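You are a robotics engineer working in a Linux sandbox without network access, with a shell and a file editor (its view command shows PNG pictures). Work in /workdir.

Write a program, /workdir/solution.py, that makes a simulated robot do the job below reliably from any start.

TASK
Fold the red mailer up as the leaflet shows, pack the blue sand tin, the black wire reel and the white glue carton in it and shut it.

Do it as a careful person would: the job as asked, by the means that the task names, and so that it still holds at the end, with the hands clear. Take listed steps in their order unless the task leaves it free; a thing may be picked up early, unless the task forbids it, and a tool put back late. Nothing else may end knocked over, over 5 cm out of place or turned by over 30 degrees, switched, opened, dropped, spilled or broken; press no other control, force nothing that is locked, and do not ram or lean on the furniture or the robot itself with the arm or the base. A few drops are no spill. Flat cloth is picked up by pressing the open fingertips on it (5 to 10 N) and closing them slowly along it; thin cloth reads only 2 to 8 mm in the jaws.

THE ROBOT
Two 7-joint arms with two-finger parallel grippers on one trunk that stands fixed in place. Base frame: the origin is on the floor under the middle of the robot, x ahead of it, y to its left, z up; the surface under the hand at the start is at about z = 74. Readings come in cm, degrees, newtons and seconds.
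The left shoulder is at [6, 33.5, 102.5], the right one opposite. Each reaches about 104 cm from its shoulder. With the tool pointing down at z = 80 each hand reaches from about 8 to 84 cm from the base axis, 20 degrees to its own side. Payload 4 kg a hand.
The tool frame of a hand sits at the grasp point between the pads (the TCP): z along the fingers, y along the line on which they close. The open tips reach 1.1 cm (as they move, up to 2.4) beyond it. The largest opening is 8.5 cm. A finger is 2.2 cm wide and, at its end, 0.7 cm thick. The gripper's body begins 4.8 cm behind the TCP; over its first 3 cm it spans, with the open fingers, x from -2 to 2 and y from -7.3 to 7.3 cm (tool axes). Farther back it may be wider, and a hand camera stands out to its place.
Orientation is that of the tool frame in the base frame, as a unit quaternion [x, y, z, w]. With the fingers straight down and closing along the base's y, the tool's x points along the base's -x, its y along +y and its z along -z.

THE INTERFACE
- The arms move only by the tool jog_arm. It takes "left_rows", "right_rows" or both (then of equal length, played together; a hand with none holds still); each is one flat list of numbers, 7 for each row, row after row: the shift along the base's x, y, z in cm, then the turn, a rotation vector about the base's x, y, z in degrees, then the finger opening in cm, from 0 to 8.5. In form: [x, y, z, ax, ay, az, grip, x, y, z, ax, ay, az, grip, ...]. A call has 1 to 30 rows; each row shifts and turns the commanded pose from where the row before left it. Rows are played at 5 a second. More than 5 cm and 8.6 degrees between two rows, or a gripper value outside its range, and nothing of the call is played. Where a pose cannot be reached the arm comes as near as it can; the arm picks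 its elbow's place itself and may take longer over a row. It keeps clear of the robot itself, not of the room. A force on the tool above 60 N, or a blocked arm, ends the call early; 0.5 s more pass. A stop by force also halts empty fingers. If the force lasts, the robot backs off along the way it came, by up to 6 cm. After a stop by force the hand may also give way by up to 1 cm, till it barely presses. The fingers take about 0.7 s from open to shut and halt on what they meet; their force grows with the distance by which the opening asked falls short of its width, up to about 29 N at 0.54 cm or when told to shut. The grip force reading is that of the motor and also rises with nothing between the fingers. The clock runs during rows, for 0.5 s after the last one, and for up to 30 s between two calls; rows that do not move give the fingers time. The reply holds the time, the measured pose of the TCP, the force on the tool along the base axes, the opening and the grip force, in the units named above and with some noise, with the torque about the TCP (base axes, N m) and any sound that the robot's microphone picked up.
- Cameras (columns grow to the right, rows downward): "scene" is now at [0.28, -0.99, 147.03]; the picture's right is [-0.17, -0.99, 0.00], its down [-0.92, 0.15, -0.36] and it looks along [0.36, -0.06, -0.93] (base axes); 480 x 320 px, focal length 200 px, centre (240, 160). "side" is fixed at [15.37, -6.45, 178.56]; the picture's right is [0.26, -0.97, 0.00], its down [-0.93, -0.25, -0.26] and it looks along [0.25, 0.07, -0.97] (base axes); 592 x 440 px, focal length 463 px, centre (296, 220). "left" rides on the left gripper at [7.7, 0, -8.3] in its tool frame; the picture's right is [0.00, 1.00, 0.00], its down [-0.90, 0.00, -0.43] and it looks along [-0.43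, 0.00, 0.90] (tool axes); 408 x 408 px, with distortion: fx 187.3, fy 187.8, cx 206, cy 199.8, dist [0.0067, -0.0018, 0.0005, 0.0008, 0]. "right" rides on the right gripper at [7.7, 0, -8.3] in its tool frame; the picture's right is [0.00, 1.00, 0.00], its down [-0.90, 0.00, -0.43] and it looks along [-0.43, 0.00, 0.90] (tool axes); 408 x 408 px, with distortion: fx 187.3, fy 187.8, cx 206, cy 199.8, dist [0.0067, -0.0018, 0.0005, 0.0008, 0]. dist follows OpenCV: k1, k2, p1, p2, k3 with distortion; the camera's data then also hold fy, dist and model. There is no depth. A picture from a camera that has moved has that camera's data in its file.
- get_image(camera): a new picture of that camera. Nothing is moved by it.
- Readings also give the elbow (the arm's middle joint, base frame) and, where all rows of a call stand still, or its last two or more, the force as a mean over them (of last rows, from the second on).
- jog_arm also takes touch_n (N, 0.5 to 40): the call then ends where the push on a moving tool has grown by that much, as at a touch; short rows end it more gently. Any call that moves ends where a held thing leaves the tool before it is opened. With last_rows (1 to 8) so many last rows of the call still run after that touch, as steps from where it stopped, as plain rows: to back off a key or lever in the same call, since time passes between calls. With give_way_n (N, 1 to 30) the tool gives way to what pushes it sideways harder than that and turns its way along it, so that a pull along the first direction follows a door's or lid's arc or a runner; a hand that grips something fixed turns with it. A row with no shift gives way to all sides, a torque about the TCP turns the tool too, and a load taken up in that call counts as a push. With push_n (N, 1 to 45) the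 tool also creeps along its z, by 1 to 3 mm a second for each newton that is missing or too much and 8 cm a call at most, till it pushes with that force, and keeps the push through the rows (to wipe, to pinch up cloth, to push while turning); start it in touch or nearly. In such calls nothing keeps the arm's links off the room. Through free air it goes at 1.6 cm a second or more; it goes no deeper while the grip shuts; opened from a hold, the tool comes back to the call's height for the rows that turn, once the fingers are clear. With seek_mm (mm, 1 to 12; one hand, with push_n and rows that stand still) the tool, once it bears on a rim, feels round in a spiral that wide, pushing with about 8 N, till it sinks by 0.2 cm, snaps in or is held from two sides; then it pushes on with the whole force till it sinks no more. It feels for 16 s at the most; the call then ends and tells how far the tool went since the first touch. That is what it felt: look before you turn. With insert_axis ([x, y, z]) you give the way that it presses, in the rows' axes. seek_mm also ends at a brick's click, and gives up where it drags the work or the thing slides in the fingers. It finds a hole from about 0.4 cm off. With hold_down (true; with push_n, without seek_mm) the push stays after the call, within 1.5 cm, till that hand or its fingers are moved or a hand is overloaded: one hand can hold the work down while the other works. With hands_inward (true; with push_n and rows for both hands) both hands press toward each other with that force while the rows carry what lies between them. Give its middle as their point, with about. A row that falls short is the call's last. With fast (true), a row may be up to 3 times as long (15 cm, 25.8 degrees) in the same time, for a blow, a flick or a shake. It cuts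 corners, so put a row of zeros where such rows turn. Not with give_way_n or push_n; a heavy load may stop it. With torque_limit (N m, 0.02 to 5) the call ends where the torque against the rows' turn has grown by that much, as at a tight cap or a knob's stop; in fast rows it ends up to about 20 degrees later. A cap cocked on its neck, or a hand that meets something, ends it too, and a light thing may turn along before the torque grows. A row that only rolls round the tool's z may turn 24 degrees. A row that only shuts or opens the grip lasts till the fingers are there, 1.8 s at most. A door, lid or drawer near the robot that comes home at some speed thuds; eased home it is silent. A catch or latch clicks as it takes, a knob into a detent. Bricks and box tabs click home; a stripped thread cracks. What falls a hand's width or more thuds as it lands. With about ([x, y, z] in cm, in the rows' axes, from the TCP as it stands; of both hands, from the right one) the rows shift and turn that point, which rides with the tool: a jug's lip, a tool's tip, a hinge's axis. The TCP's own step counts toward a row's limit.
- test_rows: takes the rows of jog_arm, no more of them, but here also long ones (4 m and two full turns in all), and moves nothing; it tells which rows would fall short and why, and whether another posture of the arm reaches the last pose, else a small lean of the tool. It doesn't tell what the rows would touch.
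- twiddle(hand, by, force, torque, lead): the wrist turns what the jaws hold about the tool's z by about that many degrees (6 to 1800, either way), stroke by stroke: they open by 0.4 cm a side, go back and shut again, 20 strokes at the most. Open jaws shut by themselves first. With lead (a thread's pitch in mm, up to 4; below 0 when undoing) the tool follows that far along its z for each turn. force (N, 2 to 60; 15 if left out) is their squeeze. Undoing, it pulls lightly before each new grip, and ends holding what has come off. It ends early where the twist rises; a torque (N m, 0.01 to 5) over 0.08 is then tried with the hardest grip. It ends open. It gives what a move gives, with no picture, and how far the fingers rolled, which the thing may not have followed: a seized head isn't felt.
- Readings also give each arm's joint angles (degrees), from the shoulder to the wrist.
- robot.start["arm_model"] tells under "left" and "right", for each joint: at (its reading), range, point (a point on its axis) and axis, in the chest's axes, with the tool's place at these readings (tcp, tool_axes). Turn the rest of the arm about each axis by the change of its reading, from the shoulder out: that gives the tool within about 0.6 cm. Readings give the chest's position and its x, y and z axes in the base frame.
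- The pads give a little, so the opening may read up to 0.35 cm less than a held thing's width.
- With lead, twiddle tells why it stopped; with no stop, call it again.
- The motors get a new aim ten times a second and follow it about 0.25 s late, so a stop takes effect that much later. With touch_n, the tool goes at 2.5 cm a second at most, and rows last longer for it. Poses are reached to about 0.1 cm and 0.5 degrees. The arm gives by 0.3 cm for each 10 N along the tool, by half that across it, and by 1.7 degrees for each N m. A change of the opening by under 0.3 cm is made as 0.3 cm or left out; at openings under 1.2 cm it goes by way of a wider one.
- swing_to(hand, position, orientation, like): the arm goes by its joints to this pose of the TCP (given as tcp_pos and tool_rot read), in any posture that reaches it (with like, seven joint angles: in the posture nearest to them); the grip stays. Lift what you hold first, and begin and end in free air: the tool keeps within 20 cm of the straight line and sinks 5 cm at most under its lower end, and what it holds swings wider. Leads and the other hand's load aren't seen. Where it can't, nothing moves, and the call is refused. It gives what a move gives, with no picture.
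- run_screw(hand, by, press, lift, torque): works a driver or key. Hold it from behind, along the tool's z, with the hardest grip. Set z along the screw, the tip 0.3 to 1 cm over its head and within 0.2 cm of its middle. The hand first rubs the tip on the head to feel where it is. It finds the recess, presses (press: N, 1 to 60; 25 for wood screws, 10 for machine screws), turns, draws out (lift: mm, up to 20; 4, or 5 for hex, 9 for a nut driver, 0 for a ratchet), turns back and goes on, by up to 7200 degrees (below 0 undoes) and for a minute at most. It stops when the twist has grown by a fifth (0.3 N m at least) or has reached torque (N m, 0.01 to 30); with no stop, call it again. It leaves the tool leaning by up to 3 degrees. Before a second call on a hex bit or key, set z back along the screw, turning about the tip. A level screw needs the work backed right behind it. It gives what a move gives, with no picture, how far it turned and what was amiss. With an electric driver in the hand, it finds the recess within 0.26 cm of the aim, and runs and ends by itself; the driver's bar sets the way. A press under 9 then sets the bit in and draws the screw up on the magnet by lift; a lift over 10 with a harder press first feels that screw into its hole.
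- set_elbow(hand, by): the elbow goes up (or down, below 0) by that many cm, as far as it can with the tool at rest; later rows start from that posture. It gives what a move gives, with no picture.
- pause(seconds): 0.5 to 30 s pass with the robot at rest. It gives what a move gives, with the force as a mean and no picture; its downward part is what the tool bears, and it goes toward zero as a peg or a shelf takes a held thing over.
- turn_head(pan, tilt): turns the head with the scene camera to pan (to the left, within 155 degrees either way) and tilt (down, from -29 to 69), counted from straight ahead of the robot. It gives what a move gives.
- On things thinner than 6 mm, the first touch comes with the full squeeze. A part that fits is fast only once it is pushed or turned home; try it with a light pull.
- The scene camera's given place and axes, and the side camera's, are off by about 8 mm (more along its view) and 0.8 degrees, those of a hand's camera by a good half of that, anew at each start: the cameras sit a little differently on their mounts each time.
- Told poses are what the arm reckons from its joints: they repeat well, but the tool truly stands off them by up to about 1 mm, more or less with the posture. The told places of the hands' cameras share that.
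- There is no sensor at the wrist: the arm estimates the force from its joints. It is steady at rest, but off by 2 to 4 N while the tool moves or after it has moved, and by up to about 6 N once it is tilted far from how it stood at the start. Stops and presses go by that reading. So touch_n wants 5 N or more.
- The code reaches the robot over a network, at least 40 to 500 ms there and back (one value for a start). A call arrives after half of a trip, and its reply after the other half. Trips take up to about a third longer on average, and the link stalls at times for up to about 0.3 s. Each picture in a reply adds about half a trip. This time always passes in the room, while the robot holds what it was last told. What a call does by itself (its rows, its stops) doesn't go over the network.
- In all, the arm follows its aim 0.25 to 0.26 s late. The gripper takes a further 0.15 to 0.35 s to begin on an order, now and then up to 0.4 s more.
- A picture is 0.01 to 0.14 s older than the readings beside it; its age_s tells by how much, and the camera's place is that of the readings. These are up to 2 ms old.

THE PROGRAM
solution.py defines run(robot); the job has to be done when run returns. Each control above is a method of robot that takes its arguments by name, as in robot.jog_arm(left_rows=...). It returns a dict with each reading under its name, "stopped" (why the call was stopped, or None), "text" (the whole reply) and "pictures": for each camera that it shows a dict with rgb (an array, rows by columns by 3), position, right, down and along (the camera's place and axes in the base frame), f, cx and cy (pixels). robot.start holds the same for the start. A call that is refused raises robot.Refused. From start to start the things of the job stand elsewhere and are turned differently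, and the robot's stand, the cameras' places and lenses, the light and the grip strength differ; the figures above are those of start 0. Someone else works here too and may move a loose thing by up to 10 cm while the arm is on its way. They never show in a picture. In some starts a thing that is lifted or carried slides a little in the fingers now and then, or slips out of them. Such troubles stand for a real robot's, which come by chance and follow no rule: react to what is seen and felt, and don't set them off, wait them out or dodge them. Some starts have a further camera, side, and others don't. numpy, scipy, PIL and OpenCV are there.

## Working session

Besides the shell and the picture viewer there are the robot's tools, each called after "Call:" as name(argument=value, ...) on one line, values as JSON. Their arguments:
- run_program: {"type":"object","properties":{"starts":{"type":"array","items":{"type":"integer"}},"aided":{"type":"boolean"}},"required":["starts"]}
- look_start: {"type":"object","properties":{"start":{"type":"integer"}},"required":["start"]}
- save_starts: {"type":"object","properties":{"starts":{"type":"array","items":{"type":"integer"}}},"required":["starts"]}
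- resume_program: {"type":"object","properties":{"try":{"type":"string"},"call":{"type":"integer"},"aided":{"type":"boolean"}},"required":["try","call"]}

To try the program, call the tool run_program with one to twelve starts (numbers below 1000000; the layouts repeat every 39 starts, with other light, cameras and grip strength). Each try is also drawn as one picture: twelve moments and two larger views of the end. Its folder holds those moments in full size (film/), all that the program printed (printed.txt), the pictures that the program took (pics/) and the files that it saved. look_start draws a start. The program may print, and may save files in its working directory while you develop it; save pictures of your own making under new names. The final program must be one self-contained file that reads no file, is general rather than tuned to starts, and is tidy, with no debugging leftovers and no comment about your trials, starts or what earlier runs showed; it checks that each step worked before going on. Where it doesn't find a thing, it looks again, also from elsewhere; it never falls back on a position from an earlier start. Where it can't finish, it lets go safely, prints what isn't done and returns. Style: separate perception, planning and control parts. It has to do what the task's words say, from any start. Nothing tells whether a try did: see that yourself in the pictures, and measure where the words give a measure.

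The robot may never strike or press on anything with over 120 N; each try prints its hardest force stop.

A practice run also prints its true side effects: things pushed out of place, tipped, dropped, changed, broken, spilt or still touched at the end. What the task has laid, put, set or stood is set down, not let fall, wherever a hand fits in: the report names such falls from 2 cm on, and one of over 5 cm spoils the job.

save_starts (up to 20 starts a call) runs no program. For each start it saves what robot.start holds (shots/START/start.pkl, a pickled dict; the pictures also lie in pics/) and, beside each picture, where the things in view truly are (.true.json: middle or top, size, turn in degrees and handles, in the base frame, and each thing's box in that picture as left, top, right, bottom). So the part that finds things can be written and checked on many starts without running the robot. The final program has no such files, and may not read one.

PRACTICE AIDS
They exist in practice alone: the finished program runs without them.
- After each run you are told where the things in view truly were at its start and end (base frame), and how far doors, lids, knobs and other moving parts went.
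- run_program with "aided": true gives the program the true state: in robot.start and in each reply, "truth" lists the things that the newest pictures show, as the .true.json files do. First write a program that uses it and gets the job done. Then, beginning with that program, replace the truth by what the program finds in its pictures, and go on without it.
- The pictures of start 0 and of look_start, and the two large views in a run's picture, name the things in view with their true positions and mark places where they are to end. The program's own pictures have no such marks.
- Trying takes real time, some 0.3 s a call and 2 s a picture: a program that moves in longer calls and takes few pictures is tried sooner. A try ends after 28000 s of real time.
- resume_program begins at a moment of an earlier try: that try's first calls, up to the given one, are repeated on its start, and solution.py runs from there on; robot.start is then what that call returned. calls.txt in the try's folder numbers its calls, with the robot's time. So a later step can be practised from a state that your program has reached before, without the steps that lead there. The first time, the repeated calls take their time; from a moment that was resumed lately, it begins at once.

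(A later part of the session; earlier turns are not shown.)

Call:
run_program(starts=[8,67,34,65,39,37,16,17], aided=true)

```text
start 8: the program ran to its end; ended at 789 s after 347 calls; force stops 0; side effects: none; picture: runs/031_start8/film.png
truly, at the start (base frame, cm): red mailer middle [30.5, 4.7, 74.1], turned -90.0 degrees; blue sand tin middle [37.7, -29.1, 76.5], turned -14.0 degrees; red mailer inside top [30.9, 4.7, 74.3], turned -90.0 degrees; black wire reel middle [39.5, -21.7, 76.3], turned -14.0 degrees; white glue carton middle [41.2, -14.8, 76.3], turned -14.0 degrees; red mailer left lid wing middle [47.6, 15.0, 74.1], turned to 0.0 degrees (shut 90.0, open 0.0); red mailer tuck flap middle [55.5, 4.7, 74.1], turned to -0.0 degrees (shut 90.0, open 0.0); red mailer lid middle [47.4, 4.7, 74.1], turned to -0.0 degrees (shut 90.0, open 0.0); mailer leaflet middle [75.6, 11.3, 87.3], turned -90.0 degrees; red mailer left back ear middle [38.9, 16.2, 74.1], turned to 0.0 degrees (shut 90.0, open 0.0); red mailer back wall middle [39.1, 4.7, 74.1], turned to -0.0 degrees (shut 90.0, open 0.0); red mailer right lid wing middle [47.5, -5.6, 74.1], turned to 0.0 degrees (shut 90.0, open 0.0); red mailer left outer wall middle [30.5, 17.0, 74.1], turned to -0.0 degrees (shut 90.0, open 0.0); red mailer right back ear middle [38.9, -6.8, 74.1], turned to 0.0 degrees (shut 90.0, open 0.0); red mailer left wall top middle [30.5, 20.2, 74.1], turned to 0.0 degrees (shut 90.0, open 0.0); red mailer left inner wall middle [30.5, 23.4, 74.1], turned to 0.0 degrees (shut 90.0, open 0.0)
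truly, at the end (base frame, cm): red mailer middle [49.2, 14.0, 74.1], turned 179.0 degrees; blue sand tin middle [45.1, 11.5, 75.8], turned 57.0 degrees; red mailer inside top [49.2, 13.6, 74.3], turned 179.0 degrees; black wire reel middle [51.7, 11.3, 75.6], turned 35.0 degrees; white glue carton middle [49.3, 16.5, 75.6], turned -1.0 degrees; red mailer front wall middle [49.2, 19.7, 77.0], turned to 89.3 degrees (shut 90.0, open 0.0); red mailer back wall middle [49.1, 8.4, 77.1], turned to 91.1 degrees (shut 90.0, open 0.0); red mailer tuck flap middle [49.2, 19.4, 76.9], turned to 88.3 degrees (shut 90.0, open 0.0); red mailer lid middle [49.2, 14.0, 79.7], turned to 91.3 degrees (shut 90.0, open 0.0); red mailer right wall top middle [40.1, 14.1, 80.0], turned to 89.5 degrees (shut 90.0, open 0.0); red mailer left wall top middle [58.2, 13.9, 80.0], turned to 85.4 degrees (shut 90.0, open 0.0); red mailer right front ear middle [40.2, 17.3, 76.9], turned to 89.5 degrees (shut 90.0, open 0.0); red mailer left front ear middle [58.2, 17.1, 76.9], turned to 89.5 degrees (shut 90.0, open 0.0); red mailer left back ear middle [58.1, 10.8, 76.9], turned to 89.5 degrees (shut 90.0, open 0.0); red mailer right back ear middle [40.1, 11.0, 76.9], turned to 89.5 degrees (shut 90.0, open 0.0); red mailer right lid wing middle [41.0, 14.1, 77.6], turned to 90.9 degrees (shut 90.0, open 0.0)
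truly, parts that move: red mailer left lid wing turns from 90 (shut) to 0 (open) degrees: 0 at the start, 0 to 154.1 on the way, 89.3 at the end; red mailer tuck flap turns from 90 (shut) to 0 (open) degrees: -0 at the start, -0 to 114.2 on the way, 88.3 at the end; red mailer lid turns from 90 (shut) to 0 (open) degrees: -0 at the start, -11.3 to 91.3 on the way, 91.3 at the end; red mailer left back ear turns from 90 (shut) to 0 (open) degrees: 0 at the start, -71.3 to 150.8 on the way, 89.5 at the end; red mailer back wall turns from 90 (shut) to 0 (open) degrees: -0 at the start, -0 to 160.1 on the way, 91.1 at the end; red mailer right lid wing turns from 90 (shut) to 0 (open) degrees: 0 at the start, -3.1 to 157.6 on the way, 90.9 at the end; red mailer left outer wall turns from 90 (shut) to 0 (open) degrees: -0 at the start, -0 to 90.5 on the way, 89.5 at the end; red mailer right back ear turns from 90 (shut) to 0 (open) degrees: 0 at the start, -71.3 to 151.8 on the way, 89.5 at the end
DONE t=789

start 67: the program ran to its end; ended at 823 s after 369 calls; force stops 0; side effects: none; picture: runs/031_start67/film.png
truly, at the start (base frame, cm): red mailer middle [61.8, 15.1, 74.1], turned -104.0 degrees; blue sand tin middle [68.1, -16.7, 76.5], turned 144.0 degrees; red mailer inside top [62.2, 15.0, 74.3], turned -104.0 degrees; black wire reel middle [63.6, -22.8, 76.3], turned 144.0 degrees; white glue carton middle [59.4, -28.5, 76.3], turned 144.0 degrees; red mailer front wall middle [53.5, 17.2, 74.1], turned to 0.0 degrees (shut 90.0, open 0.0); red mailer left front ear middle [56.5, 28.3, 74.1], turned to -0.0 degrees (shut 90.0, open 0.0); refill goods board middle [63.8, -22.4, 74.5], turned 144.0 degrees; red mailer right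 front ear middle [50.8, 6.1, 74.1], turned to -0.0 degrees (shut 90.0, open 0.0); red mailer left outer wall middle [64.8, 27.0, 74.1], turned to -0.0 degrees (shut 90.0, open 0.0); red mailer left wall top middle [65.6, 30.1, 74.1], turned to 0.0 degrees (shut 90.0, open 0.0); red mailer right outer wall middle [58.7, 3.2, 74.1], turned to -0.0 degrees (shut 90.0, open 0.0); red mailer left inner wall middle [66.4, 33.2, 74.1], turned to 0.0 degrees (shut 90.0, open 0.0); red mailer back wall middle [70.1, 13.0, 74.1], turned to -0.0 degrees (shut 90.0, open 0.0); red mailer right wall top middle [57.9, 0.1, 74.1], turned to 0.0 degrees (shut 90.0, open 0.0); red mailer right inner wall middle [57.1, -3.0, 74.1], turned to 0.0 degrees (shut 90.0, open 0.0)
truly, at the end (base frame, cm): red mailer middle [59.4, 20.2, 74.1], turned 179.0 degrees; blue sand tin middle [55.5, 17.9, 75.8], turned -37.0 degrees; red mailer inside top [59.4, 19.8, 74.3], turned 179.0 degrees; black wire reel middle [62.2, 17.8, 75.6], turned -147.0 degrees; white glue carton middle [59.4, 22.8, 75.6], turned -180.0 degrees; red mailer front wall middle [59.4, 25.9, 77.0], turned to 89.2 degrees (shut 90.0, open 0.0); red mailer back wall middle [59.3, 14.6, 77.1], turned to 91.2 degrees (shut 90.0, open 0.0); red mailer tuck flap middle [59.4, 25.6, 76.9], turned to 88.3 degrees (shut 90.0, open 0.0); red mailer lid middle [59.4, 20.1, 79.7], turned to 91.2 degrees (shut 90.0, open 0.0); red mailer left wall top middle [68.4, 20.1, 80.0], turned to 83.8 degrees (shut 90.0, open 0.0); red mailer right wall top middle [50.3, 20.3, 80.0], turned to 88.9 degrees (shut 90.0, open 0.0); red mailer right front ear middle [50.4, 23.5, 77.0], turned to 89.5 degrees (shut 90.0, open 0.0); red mailer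 left front ear middle [68.4, 23.3, 77.0], turned to 89.5 degrees (shut 90.0, open 0.0); red mailer left back ear middle [68.3, 17.0, 76.9], turned to 89.5 degrees (shut 90.0, open 0.0); red mailer right back ear middle [50.3, 17.2, 76.9], turned to 89.5 degrees (shut 90.0, open 0.0); red mailer right lid wing middle [51.1, 20.2, 77.6], turned to 89.5 degrees (shut 90.0, open 0.0)
truly, parts that move: red mailer front wall turns from 90 (shut) to 0 (open) degrees: 0 at the start, 0 to 161.5 on the way, 89.2 at the end; red mailer left front ear turns from 90 (shut) to 0 (open) degrees: -0 at the start, -78.8 to 146.4 on the way, 89.5 at the end; red mailer right front ear turns from 90 (shut) to 0 (open) degrees: -0 at the start, -78.8 to 143.8 on the way, 89.5 at the end; red mailer left outer wall turns from 90 (shut) to 0 (open) degrees: -0 at the start, -0 to 90.5 on the way, 89.5 at the end; red mailer left wall top turns from 90 (shut) to 0 (open) degrees: 0 at the start, -0.2 to 99 on the way, 83.8 at the end; red mailer right outer wall turns from 90 (shut) to 0 (open) degrees: -0 at the start, -0.2 to 90.5 on the way, 89.5 at the end; red mailer left inner wall turns from 90 (shut) to 0 (open) degrees: 0 at the start, -0.1 to 110.5 on the way, 95.5 at the end; red mailer back wall turns from 90 (shut) to 0 (open) degrees: -0 at the start, -0.1 to 162.3 on the way, 91.2 at the end
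DONE t=823

start 34: the program ran to its end; ended at 1040 s after 466 calls; force stops 4, the hardest at 60 N; side effects: none; picture: runs/031_start34/film.png
truly, at the start (base frame, cm): red mailer middle [63.1, 10.1, 74.1], turned -116.0 degrees; blue sand tin middle [67.9, -32.2, 76.5], turned 8.0 degrees; red mailer inside top [63.4, 9.9, 74.3], turned -116.0 degrees; black wire reel middle [66.9, -24.7, 76.3], turned 8.0 degrees; white glue carton middle [65.9, -17.6, 76.3], turned 8.0 degrees; red mailer front wall middle [55.4, 13.9, 74.1], turned to 0.0 degrees (shut 90.0, open 0.0); red mailer right front ear middle [50.4, 3.5, 74.1], turned to -0.0 degrees (shut 90.0, open 0.0); refill goods board middle [66.9, -25.1, 74.5], turned 8.0 degrees; red mailer right inner wall middle [54.8, -6.6, 74.1], turned to 0.0 degrees (shut 90.0, open 0.0); red mailer right outer wall middle [57.6, -0.9, 74.1], turned to -0.0 degrees (shut 90.0, open 0.0); red mailer left front ear middle [60.6, 24.1, 74.1], turned to -0.0 degrees (shut 90.0, open 0.0); red mailer right wall top middle [56.2, -3.8, 74.1], turned to 0.0 degrees (shut 90.0, open 0.0); red mailer left outer wall middle [68.5, 21.1, 74.1], turned to -0.0 degrees (shut 90.0, open 0.0); red mailer right back ear middle [65.5, -3.9, 74.1], turned to 0.0 degrees (shut 90.0, open 0.0); red mailer back wall middle [70.7, 6.3, 74.1], turned to -0.0 degrees (shut 90.0, open 0.0); red mailer left wall top middle [69.9, 24.0, 74.1], turned to 0.0 degrees (shut 90.0, open 0.0)
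truly, at the end (base frame, cm): red mailer middle [59.5, 20.0, 74.1], turned -180.0 degrees; blue sand tin middle [55.4, 17.4, 75.8], turned 9.0 degrees; red mailer inside top [59.5, 19.6, 74.3], turned -180.0 degrees; black wire reel middle [62.0, 17.8, 75.6], turned 9.0 degrees; white glue carton middle [59.3, 22.5, 75.6], turned 2.0 degrees; red mailer front wall middle [59.5, 25.6, 77.0], turned to 89.2 degrees (shut 90.0, open 0.0); red mailer back wall middle [59.5, 14.4, 77.1], turned to 91.2 degrees (shut 90.0, open 0.0); red mailer tuck flap middle [59.5, 25.3, 76.9], turned to 88.3 degrees (shut 90.0, open 0.0); red mailer lid middle [59.5, 19.9, 79.7], turned to 91.2 degrees (shut 90.0, open 0.0); red mailer left wall top middle [68.5, 20.0, 80.0], turned to 83.2 degrees (shut 90.0, open 0.0); red mailer right wall top middle [50.5, 19.9, 80.0], turned to 85.4 degrees (shut 90.0, open 0.0); red mailer left front ear middle [68.5, 23.2, 77.0], turned to 89.5 degrees (shut 90.0, open 0.0); red mailer right front ear middle [50.5, 23.1, 77.0], turned to 89.5 degrees (shut 90.0, open 0.0); red mailer left back ear middle [68.5, 16.9, 76.9], turned to 89.5 degrees (shut 90.0, open 0.0); red mailer right back ear middle [50.5, 16.8, 76.9], turned to 89.5 degrees (shut 90.0, open 0.0); red mailer left lid wing middle [67.7, 19.9, 77.6], turned to 89.1 degrees (shut 90.0, open 0.0)
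truly, parts that move: red mailer front wall turns from 90 (shut) to 0 (open) degrees: 0 at the start, 0 to 161.3 on the way, 89.2 at the end; red mailer right front ear turns from 90 (shut) to 0 (open) degrees: -0 at the start, -78.8 to 143.8 on the way, 89.5 at the end; red mailer right inner wall turns from 90 (shut) to 0 (open) degrees: 0 at the start, -0.1 to 108.5 on the way, 93.9 at the end; red mailer right outer wall turns from 90 (shut) to 0 (open) degrees: -0 at the start, -0.2 to 90.5 on the way, 89.5 at the end; red mailer left front ear turns from 90 (shut) to 0 (open) degrees: -0 at the start, -78.8 to 148.1 on the way, 89.5 at the end; red mailer right wall top turns from 90 (shut) to 0 (open) degrees: 0 at the start, -0.1 to 99 on the way, 85.4 at the end; red mailer left outer wall turns from 90 (shut) to 0 (open) degrees: -0 at the start, -0 to 90.5 on the way, 89.6 at the end; red mailer right back ear turns from 90 (shut) to 0 (open) degrees: 0 at the start, -76.5 to 148.7 on the way, 89.5 at the end
Backing off: stopped in row 9 (right hand): the force on the tool passed its limit at 60 N (the readings are from after the stop); the commanded pose is now the measured one
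Backing off: stopped in row 7 (right hand): the force on the tool passed its limit at 60 N (the readings are from after the stop); the commanded pose is now the measured one
Backing off: stopped in row 7 (right hand): the force on the tool passed its limit at 60 N (the readings are from after the stop); the commanded pose is now the measured one
Backing off: stopped in row 6 (right hand): the force on the tool passed its limit at 60 N (the readings are from after the stop); the commanded pose is now the measured one
Backing off: it did not work in 5 tries
DONE t=1040

start 65: the program ran to its end; ended at 841 s after 340 calls; force stops 0; side effects: none; picture: runs/031_start65/film.png
truly, at the start (base frame, cm): red mailer middle [34.8, 16.7, 74.1], turned -85.0 degrees; blue sand tin middle [41.2, -15.8, 76.5], turned 94.0 degrees; red mailer inside top [35.2, 16.7, 74.3], turned -85.0 degrees; black wire reel middle [33.6, -16.4, 76.3], turned 94.0 degrees; white glue carton middle [26.5, -16.9, 76.3], turned 94.0 degrees; red mailer left lid wing middle [50.9, 28.4, 74.1], turned to 0.0 degrees (shut 90.0, open 0.0); red mailer lid middle [51.7, 18.1, 74.1], turned to -0.0 degrees (shut 90.0, open 0.0); refill goods board middle [34.0, -16.4, 74.5], turned 94.0 degrees; red mailer left back ear middle [42.2, 28.8, 74.1], turned to 0.0 degrees (shut 90.0, open 0.0); red mailer back wall middle [43.3, 17.4, 74.1], turned to -0.0 degrees (shut 90.0, open 0.0); red mailer tuck flap middle [59.7, 18.8, 74.1], turned to -0.0 degrees (shut 90.0, open 0.0); red mailer left outer wall middle [33.8, 28.9, 74.1], turned to -0.0 degrees (shut 90.0, open 0.0); red mailer right lid wing middle [52.6, 7.8, 74.1], turned to 0.0 degrees (shut 90.0, open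 0.0); red mailer left wall top middle [33.5, 32.1, 74.1], turned to 0.0 degrees (shut 90.0, open 0.0); mailer leaflet middle [75.0, 14.5, 87.3], turned -90.0 degrees; red mailer right back ear middle [44.2, 6.0, 74.1], turned to 0.0 degrees (shut 90.0, open 0.0)
truly, at the end (base frame, cm): red mailer middle [49.2, 14.9, 74.1], turned -180.0 degrees; blue sand tin middle [44.8, 12.5, 75.8], turned 165.0 degrees; red mailer inside top [49.2, 14.5, 74.3], turned -180.0 degrees; black wire reel middle [51.7, 12.3, 75.6], turned 165.0 degrees; white glue carton middle [49.0, 17.4, 75.6], turned -180.0 degrees; red mailer front wall middle [49.2, 20.5, 77.0], turned to 89.2 degrees (shut 90.0, open 0.0); red mailer tuck flap middle [49.2, 20.2, 76.9], turned to 88.3 degrees (shut 90.0, open 0.0); red mailer back wall middle [49.2, 9.3, 77.1], turned to 91.2 degrees (shut 90.0, open 0.0); red mailer lid middle [49.2, 14.8, 79.7], turned to 91.2 degrees (shut 90.0, open 0.0); red mailer right wall top middle [40.2, 14.8, 80.0], turned to 90.4 degrees (shut 90.0, open 0.0); red mailer left wall top middle [58.2, 14.9, 80.0], turned to 87.1 degrees (shut 90.0, open 0.0); red mailer right front ear middle [40.2, 18.0, 77.0], turned to 89.5 degrees (shut 90.0, open 0.0); red mailer left front ear middle [58.2, 18.1, 77.0], turned to 89.5 degrees (shut 90.0, open 0.0); red mailer right back ear middle [40.2, 11.7, 76.9], turned to 89.5 degrees (shut 90.0, open 0.0); red mailer left back ear middle [58.2, 11.8, 76.9], turned to 89.5 degrees (shut 90.0, open 0.0); red mailer right lid wing middle [41.0, 14.8, 77.6], turned to 90.7 degrees (shut 90.0, open 0.0)
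truly, parts that move: red mailer left lid wing turns from 90 (shut) to 0 (open) degrees: 0 at the start, 0 to 155.6 on the way, 89.6 at the end; red mailer lid turns from 90 (shut) to 0 (open) degrees: -0 at the start, -11.8 to 91.2 on the way, 91.2 at the end; red mailer left back ear turns from 90 (shut) to 0 (open) degrees: 0 at the start, -72.3 to 149.9 on the way, 89.5 at the end; red mailer back wall turns from 90 (shut) to 0 (open) degrees: -0 at the start, -0 to 160.4 on the way, 91.2 at the end; red mailer tuck flap turns from 90 (shut) to 0 (open) degrees: -0 at the start, -0 to 116.6 on the way, 88.3 at the end; red mailer left outer wall turns from 90 (shut) to 0 (open) degrees: -0 at the start, -0 to 90.5 on the way, 89.5 at the end; red mailer right lid wing turns from 90 (shut) to 0 (open) degrees: 0 at the start, -2.9 to 156.3 on the way, 90.7 at the end; red mailer left wall top turns from 90 (shut) to 0 (open) degrees: 0 at the start, 0 to 98.6 on the way, 87.1 at the end
DONE t=840

start 39: the program ran to its end; ended at 790 s after 320 calls; force stops 0; side effects: none; picture: runs/031_start39/film.png
truly, at the start (base frame, cm): red mailer middle [34.1, 18.1, 74.1], turned -68.0 degrees; blue sand tin middle [34.9, -17.8, 76.5], turned 176.0 degrees; red mailer inside top [34.4, 18.2, 74.3], turned -68.0 degrees; black wire reel middle [34.3, -25.4, 76.3], turned 176.0 degrees; white glue carton middle [33.8, -32.4, 76.3], turned 176.0 degrees; red mailer right lid wing middle [53.7, 14.7, 74.1], turned to 0.0 degrees (shut 90.0, open 0.0); red mailer right back ear middle [46.1, 10.5, 74.1], turned to 0.0 degrees (shut 90.0, open 0.0); red mailer lid middle [49.8, 24.3, 74.1], turned to -0.0 degrees (shut 90.0, open 0.0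); refill goods board middle [34.4, -25.0, 74.5], turned 176.0 degrees; mailer leaflet middle [75.7, 19.8, 87.3], turned -92.0 degrees; red mailer back wall middle [42.0, 21.2, 74.1], turned to -0.0 degrees (shut 90.0, open 0.0); red mailer right outer wall middle [38.5, 6.7, 74.1], turned to -0.0 degrees (shut 90.0, open 0.0); red mailer right wall top middle [39.7, 3.6, 74.1], turned to 0.0 degrees (shut 90.0, open 0.0); red mailer right inner wall middle [40.9, 0.7, 74.1], turned to 0.0 degrees (shut 90.0, open 0.0); red mailer tuck flap middle [57.3, 27.2, 74.1], turned to -0.0 degrees (shut 90.0, open 0.0); red mailer left lid wing middle [46.1, 33.9, 74.1], turned to 0.0 degrees (shut 90.0, open 0.0)
truly, at the end (base frame, cm): red mailer middle [49.0, 12.1, 74.1], turned 180.0 degrees; blue sand tin middle [45.1, 9.7, 75.8], turned -136.0 degrees; red mailer inside top [49.0, 11.7, 74.3], turned 180.0 degrees; black wire reel middle [51.8, 9.6, 75.6], turned -135.0 degrees; white glue carton middle [49.1, 14.7, 75.6], turned 180.0 degrees; red mailer front wall middle [49.0, 17.8, 77.0], turned to 89.3 degrees (shut 90.0, open 0.0); red mailer back wall middle [48.9, 6.5, 77.1], turned to 91.1 degrees (shut 90.0, open 0.0); red mailer tuck flap middle [49.0, 17.5, 76.9], turned to 88.2 degrees (shut 90.0, open 0.0); red mailer lid middle [49.0, 12.0, 79.7], turned to 91.3 degrees (shut 90.0, open 0.0); red mailer left wall top middle [58.0, 12.0, 80.0], turned to 88.1 degrees (shut 90.0, open 0.0); red mailer right wall top middle [40.0, 12.1, 79.9], turned to 92.8 degrees (shut 90.0, open 0.0); red mailer right front ear middle [40.0, 15.3, 76.9], turned to 89.5 degrees (shut 90.0, open 0.0); red mailer left front ear middle [58.0, 15.2, 76.9], turned to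 89.5 degrees (shut 90.0, open 0.0); red mailer left back ear middle [58.0, 8.9, 76.9], turned to 89.5 degrees (shut 90.0, open 0.0); red mailer right back ear middle [39.9, 9.0, 76.9], turned to 89.5 degrees (shut 90.0, open 0.0); red mailer left lid wing middle [57.2, 12.0, 77.6], turned to 90.4 degrees (shut 90.0, open 0.0)
truly, parts that move: red mailer right lid wing turns from 90 (shut) to 0 (open) degrees: 0 at the start, -2.7 to 155 on the way, 90 at the end; red mailer right back ear turns from 90 (shut) to 0 (open) degrees: 0 at the start, -78.8 to 151.5 on the way, 89.5 at the end; red mailer lid turns from 90 (shut) to 0 (open) degrees: -0 at the start, -16.3 to 91.3 on the way, 91.3 at the end; red mailer back wall turns from 90 (shut) to 0 (open) degrees: -0 at the start, -0 to 163 on the way, 91.1 at the end; red mailer right outer wall turns from 90 (shut) to 0 (open) degrees: -0 at the start, -0.2 to 90.5 on the way, 89.5 at the end; red mailer right wall top turns from 90 (shut) to 0 (open) degrees: 0 at the start, 0 to 99.2 on the way, 92.8 at the end; red mailer right inner wall turns from 90 (shut) to 0 (open) degrees: 0 at the start, 0 to 109.1 on the way, 86.5 at the end; red mailer tuck flap turns from 90 (shut) to 0 (open) degrees: -0 at the start, -0 to 117.1 on the way, 88.2 at the end
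DONE t=789

start 37: the program ran to its end; ended at 814 s after 341 calls; force stops 0; side effects: none; picture: runs/031_start37/film.png
truly, at the start (base frame, cm): red mailer middle [34.4, 10.9, 74.1], turned -61.0 degrees; blue sand tin middle [28.0, -19.0, 76.5], turned -93.0 degrees; red mailer inside top [34.8, 11.1, 74.3], turned -61.0 degrees; black wire reel middle [35.6, -19.3, 76.3], turned -93.0 degrees; white glue carton middle [42.7, -19.6, 76.3], turned -93.0 degrees; red mailer right back ear middle [47.3, 4.8, 74.1], turned to 0.0 degrees (shut 90.0, open 0.0); red mailer back wall middle [41.9, 15.0, 74.1], turned to -0.0 degrees (shut 90.0, open 0.0); refill goods board middle [35.2, -19.3, 74.5], turned -93.0 degrees; red mailer right lid wing middle [54.3, 9.9, 74.1], turned to 0.0 degrees (shut 90.0, open 0.0); red mailer lid middle [49.3, 19.0, 74.1], turned to -0.0 degrees (shut 90.0, open 0.0); red mailer right outer wall middle [40.3, 0.1, 74.1], turned to -0.0 degrees (shut 90.0, open 0.0); red mailer right wall top middle [41.8, -2.7, 74.1], turned to 0.0 degrees (shut 90.0, open 0.0); red mailer right inner wall middle [43.4, -5.5, 74.1], turned to 0.0 degrees (shut 90.0, open 0.0); red mailer tuck flap middle [56.3, 22.8, 74.1], turned to -0.0 degrees (shut 90.0, open 0.0); red mailer left back ear middle [36.3, 25.0, 74.1], turned to 0.0 degrees (shut 90.0, open 0.0); red mailer right front ear middle [32.5, -3.2, 74.1], turned to -0.0 degrees (shut 90.0, open 0.0)
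truly, at the end (base frame, cm): red mailer middle [49.0, 12.6, 74.1], turned -180.0 degrees; blue sand tin middle [44.8, 10.0, 75.8], turned -24.0 degrees; red mailer inside top [49.0, 12.2, 74.3], turned -180.0 degrees; black wire reel middle [51.7, 10.0, 75.6], turned -23.0 degrees; white glue carton middle [48.7, 15.1, 75.6], turned 2.0 degrees; red mailer front wall middle [49.0, 18.3, 77.0], turned to 89.3 degrees (shut 90.0, open 0.0); red mailer tuck flap middle [49.0, 18.0, 76.9], turned to 88.3 degrees (shut 90.0, open 0.0); red mailer back wall middle [49.1, 7.0, 77.1], turned to 91.1 degrees (shut 90.0, open 0.0); red mailer lid middle [49.0, 12.5, 79.7], turned to 91.3 degrees (shut 90.0, open 0.0); red mailer left wall top middle [58.0, 12.6, 80.0], turned to 84.1 degrees (shut 90.0, open 0.0); red mailer right wall top middle [40.0, 12.5, 79.9], turned to 92.3 degrees (shut 90.0, open 0.0); red mailer left front ear middle [58.0, 15.8, 76.9], turned to 89.5 degrees (shut 90.0, open 0.0); red mailer right front ear middle [40.0, 15.7, 76.9], turned to 89.5 degrees (shut 90.0, open 0.0); red mailer right back ear middle [40.0, 9.4, 76.9], turned to 89.5 degrees (shut 90.0, open 0.0); red mailer left back ear middle [58.1, 9.5, 76.9], turned to 89.5 degrees (shut 90.0, open 0.0); red mailer left lid wing middle [57.1, 12.6, 77.6], turned to 92.9 degrees (shut 90.0, open 0.0)
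truly, parts that move: red mailer right back ear turns from 90 (shut) to 0 (open) degrees: 0 at the start, -70.7 to 148.5 on the way, 89.5 at the end; red mailer back wall turns from 90 (shut) to 0 (open) degrees: -0 at the start, -0.1 to 159.9 on the way, 91.1 at the end; red mailer right lid wing turns from 90 (shut) to 0 (open) degrees: 0 at the start, -5 to 155.6 on the way, 90.3 at the end; red mailer lid turns from 90 (shut) to 0 (open) degrees: -0 at the start, -10.9 to 91.3 on the way, 91.3 at the end; red mailer right outer wall turns from 90 (shut) to 0 (open) degrees: -0 at the start, -0.2 to 90.5 on the way, 89.5 at the end; red mailer right wall top turns from 90 (shut) to 0 (open) degrees: 0 at the start, 0 to 99.3 on the way, 92.3 at the end; red mailer right inner wall turns from 90 (shut) to 0 (open) degrees: 0 at the start, -0.1 to 110.2 on the way, 87 at the end; red mailer tuck flap turns from 90 (shut) to 0 (open) degrees: -0 at the start, -0.1 to 120.6 on the way, 88.3 at the end
Backing off: the fingers lost their hold
DONE t=814

start 16: the program ran to its end; ended at 927 s after 371 calls; force stops 0; side effects: none; picture: runs/031_start16/film.png
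truly, at the start (base frame, cm): red mailer middle [39.6, 1.0, 74.1], turned -67.0 degrees; blue sand tin middle [32.7, -31.6, 76.5], turned -114.0 degrees; red mailer inside top [40.0, 1.1, 74.3], turned -67.0 degrees; black wire reel middle [39.6, -34.7, 76.3], turned -114.0 degrees; white glue carton middle [46.1, -37.6, 76.3], turned -114.0 degrees; red mailer front wall middle [31.8, -2.4, 74.1], turned to 0.0 degrees (shut 90.0, open 0.0); red mailer back wall middle [47.5, 4.4, 74.1], turned to -0.0 degrees (shut 90.0, open 0.0); red mailer left outer wall middle [34.7, 12.2, 74.1], turned to -0.0 degrees (shut 90.0, open 0.0); red mailer left front ear middle [27.3, 8.1, 74.1], turned to -0.0 degrees (shut 90.0, open 0.0); red mailer right outer wall middle [44.5, -10.3, 74.1], turned to -0.0 degrees (shut 90.0, open 0.0); red mailer left wall top middle [33.4, 15.2, 74.1], turned to 0.0 degrees (shut 90.0, open 0.0); red mailer left back ear middle [42.7, 14.8, 74.1], turned to 0.0 degrees (shut 90.0, open 0.0); red mailer right front ear middle [36.4, -12.9, 74.1], turned to -0.0 degrees (shut 90.0, open 0.0); red mailer right back ear middle [51.9, -6.2, 74.1], turned to 0.0 degrees (shut 90.0, open 0.0); red mailer right wall top middle [45.8, -13.2, 74.1], turned to 0.0 degrees (shut 90.0, open 0.0); red mailer left inner wall middle [32.2, 18.1, 74.1], turned to 0.0 degrees (shut 90.0, open 0.0)
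truly, at the end (base frame, cm): red mailer middle [49.1, 12.1, 74.1], turned 180.0 degrees; blue sand tin middle [45.1, 9.6, 75.8], turned -45.0 degrees; red mailer inside top [49.1, 11.7, 74.3], turned 180.0 degrees; black wire reel middle [51.7, 9.9, 75.6], turned -68.0 degrees; white glue carton middle [49.0, 14.6, 75.6], turned 0.0 degrees; red mailer back wall middle [49.0, 6.5, 77.1], turned to 91.2 degrees (shut 90.0, open 0.0); red mailer front wall middle [49.1, 17.7, 77.0], turned to 89.2 degrees (shut 90.0, open 0.0); red mailer tuck flap middle [49.1, 17.4, 76.9], turned to 88.4 degrees (shut 90.0, open 0.0); red mailer lid middle [49.1, 12.0, 79.7], turned to 91.2 degrees (shut 90.0, open 0.0); red mailer left wall top middle [58.1, 12.0, 80.0], turned to 86.7 degrees (shut 90.0, open 0.0); red mailer right wall top middle [40.0, 12.1, 79.9], turned to 91.1 degrees (shut 90.0, open 0.0); red mailer left back ear middle [58.0, 8.9, 76.9], turned to 89.5 degrees (shut 90.0, open 0.0); red mailer right front ear middle [40.1, 15.3, 77.0], turned to 89.5 degrees (shut 90.0, open 0.0); red mailer right back ear middle [40.0, 9.0, 76.9], turned to 89.5 degrees (shut 90.0, open 0.0); red mailer left front ear middle [58.1, 15.2, 77.0], turned to 89.5 degrees (shut 90.0, open 0.0); red mailer left lid wing middle [57.3, 12.0, 77.6], turned to 89.9 degrees (shut 90.0, open 0.0)
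truly, parts that move: red mailer front wall turns from 90 (shut) to 0 (open) degrees: 0 at the start, 0 to 161.9 on the way, 89.2 at the end; red mailer back wall turns from 90 (shut) to 0 (open) degrees: -0 at the start, -0.1 to 162.7 on the way, 91.2 at the end; red mailer left outer wall turns from 90 (shut) to 0 (open) degrees: -0 at the start, -0 to 90.5 on the way, 89.5 at the end; red mailer left front ear turns from 90 (shut) to 0 (open) degrees: -0 at the start, -78.9 to 145.8 on the way, 89.5 at the end; red mailer right outer wall turns from 90 (shut) to 0 (open) degrees: -0 at the start, -0.2 to 90.5 on the way, 89.5 at the end; red mailer left wall top turns from 90 (shut) to 0 (open) degrees: 0 at the start, 0 to 99.5 on the way, 86.7 at the end; red mailer left back ear turns from 90 (shut) to 0 (open) degrees: 0 at the start, -78.8 to 150.7 on the way, 89.5 at the end; red mailer right front ear turns from 90 (shut) to 0 (open) degrees: -0 at the start, -78.9 to 143.4 on the way, 89.5 at the end
Backing off: the fingers lost their hold
DONE t=925

start 17: the program ran to its end; ended at 872 s after 346 calls; force stops 0; side effects: none; picture: runs/031_start17/film.png
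truly, at the start (base frame, cm): red mailer middle [52.2, 8.0, 74.1], turned -120.0 degrees; blue sand tin middle [46.8, -29.3, 76.5], turned -46.0 degrees; red mailer inside top [52.5, 7.7, 74.3], turned -120.0 degrees; black wire reel middle [52.3, -24.0, 76.3], turned -46.0 degrees; white glue carton middle [57.4, -19.1, 76.3], turned -46.0 degrees; red mailer front wall middle [44.8, 12.2, 74.1], turned to 0.0 degrees (shut 90.0, open 0.0); red mailer left outer wall middle [58.3, 18.5, 74.1], turned to -0.0 degrees (shut 90.0, open 0.0); red mailer back wall middle [59.6, 3.6, 74.1], turned to -0.0 degrees (shut 90.0, open 0.0); red mailer left front ear middle [50.7, 22.1, 74.1], turned to -0.0 degrees (shut 90.0, open 0.0); red mailer left wall top middle [60.0, 21.3, 74.1], turned to 0.0 degrees (shut 90.0, open 0.0); red mailer left back ear middle [65.2, 13.6, 74.1], turned to 0.0 degrees (shut 90.0, open 0.0); red mailer left inner wall middle [61.6, 24.1, 74.1], turned to 0.0 degrees (shut 90.0, open 0.0); red mailer right outer wall middle [46.0, -2.6, 74.1], turned to -0.0 degrees (shut 90.0, open 0.0); red mailer right front ear middle [39.1, 2.3, 74.1], turned to -0.0 degrees (shut 90.0, open 0.0); red mailer right back ear middle [53.7, -6.2, 74.1], turned to 0.0 degrees (shut 90.0, open 0.0); red mailer lid middle [66.8, -0.6, 74.1], turned to -0.0 degrees (shut 90.0, open 0.0)
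truly, at the end (base frame, cm): red mailer middle [49.5, 12.3, 74.1], turned 180.0 degrees; blue sand tin middle [45.4, 9.6, 75.8], turned 26.0 degrees; red mailer inside top [49.5, 11.9, 74.3], turned 180.0 degrees; black wire reel middle [52.0, 9.9, 75.6], turned 24.0 degrees; white glue carton middle [49.4, 14.8, 75.6], turned 0.0 degrees; red mailer back wall middle [49.5, 6.7, 77.1], turned to 91.2 degrees (shut 90.0, open 0.0); red mailer front wall middle [49.5, 17.9, 77.0], turned to 89.2 degrees (shut 90.0, open 0.0); red mailer tuck flap middle [49.5, 17.6, 76.9], turned to 88.4 degrees (shut 90.0, open 0.0); red mailer lid middle [49.5, 12.2, 79.7], turned to 91.2 degrees (shut 90.0, open 0.0); red mailer left wall top middle [58.5, 12.2, 80.0], turned to 89.6 degrees (shut 90.0, open 0.0); red mailer right wall top middle [40.5, 12.3, 80.0], turned to 88.3 degrees (shut 90.0, open 0.0); red mailer left front ear middle [58.5, 15.4, 77.0], turned to 89.5 degrees (shut 90.0, open 0.0); red mailer right front ear middle [40.5, 15.5, 77.0], turned to 89.5 degrees (shut 90.0, open 0.0); red mailer right back ear middle [40.5, 9.2, 76.9], turned to 89.5 degrees (shut 90.0, open 0.0); red mailer left lid wing middle [57.7, 12.2, 77.6], turned to 90.2 degrees (shut 90.0, open 0.0); red mailer right lid wing middle [41.3, 12.2, 77.6], turned to 88.9 degrees (shut 90.0, open 0.0)
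truly, parts that move: red mailer front wall turns from 90 (shut) to 0 (open) degrees: 0 at the start, 0 to 161.8 on the way, 89.2 at the end; red mailer left outer wall turns from 90 (shut) to 0 (open) degrees: -0 at the start, -0 to 90.5 on the way, 89.5 at the end; red mailer back wall turns from 90 (shut) to 0 (open) degrees: -0 at the start, -0.1 to 162 on the way, 91.2 at the end; red mailer left front ear turns from 90 (shut) to 0 (open) degrees: -0 at the start, -78.9 to 143.9 on the way, 89.5 at the end; red mailer left wall top turns from 90 (shut) to 0 (open) degrees: 0 at the start, -8.4 to 99.4 on the way, 89.6 at the end; red mailer left back ear turns from 90 (shut) to 0 (open) degrees: 0 at the start, -77.5 to 150.1 on the way, 89.5 at the end; red mailer left inner wall turns from 90 (shut) to 0 (open) degrees: 0 at the start, -10.2 to 108.8 on the way, 89.7 at the end; red mailer right outer wall turns from 90 (shut) to 0 (open) degrees: -0 at the start, -0.2 to 90.6 on the way, 89.5 at the end
DONE t=871
```

```bash
cd /workdir; ls; wc -l src/*
```

```text
arm.py
boards.json
boards.py
build.sh
dev.py
e1.py
e2.py
edges.json
ev.py
evi.py
fitik.py
goods.py
goodsr.py
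kin.py
lay.py
loc.py
mk.sh
mont.py
p1.py
p2.py
p2_worked.py
pics
rect.py
runs
shots
show.py
sim.py
solution.py
src
start0
survey.py
t1.py
t2.py
t3.py
t4.py
table.py
v
v1.py
walls.json
x1.py
x2.py
  119 src/a_head.py
  316 src/b_see.py
  542 src/c_plan.py
  264 src/d_control.py
  224 src/e_job.py
  122 src/z_dev.py
 1587 total
```

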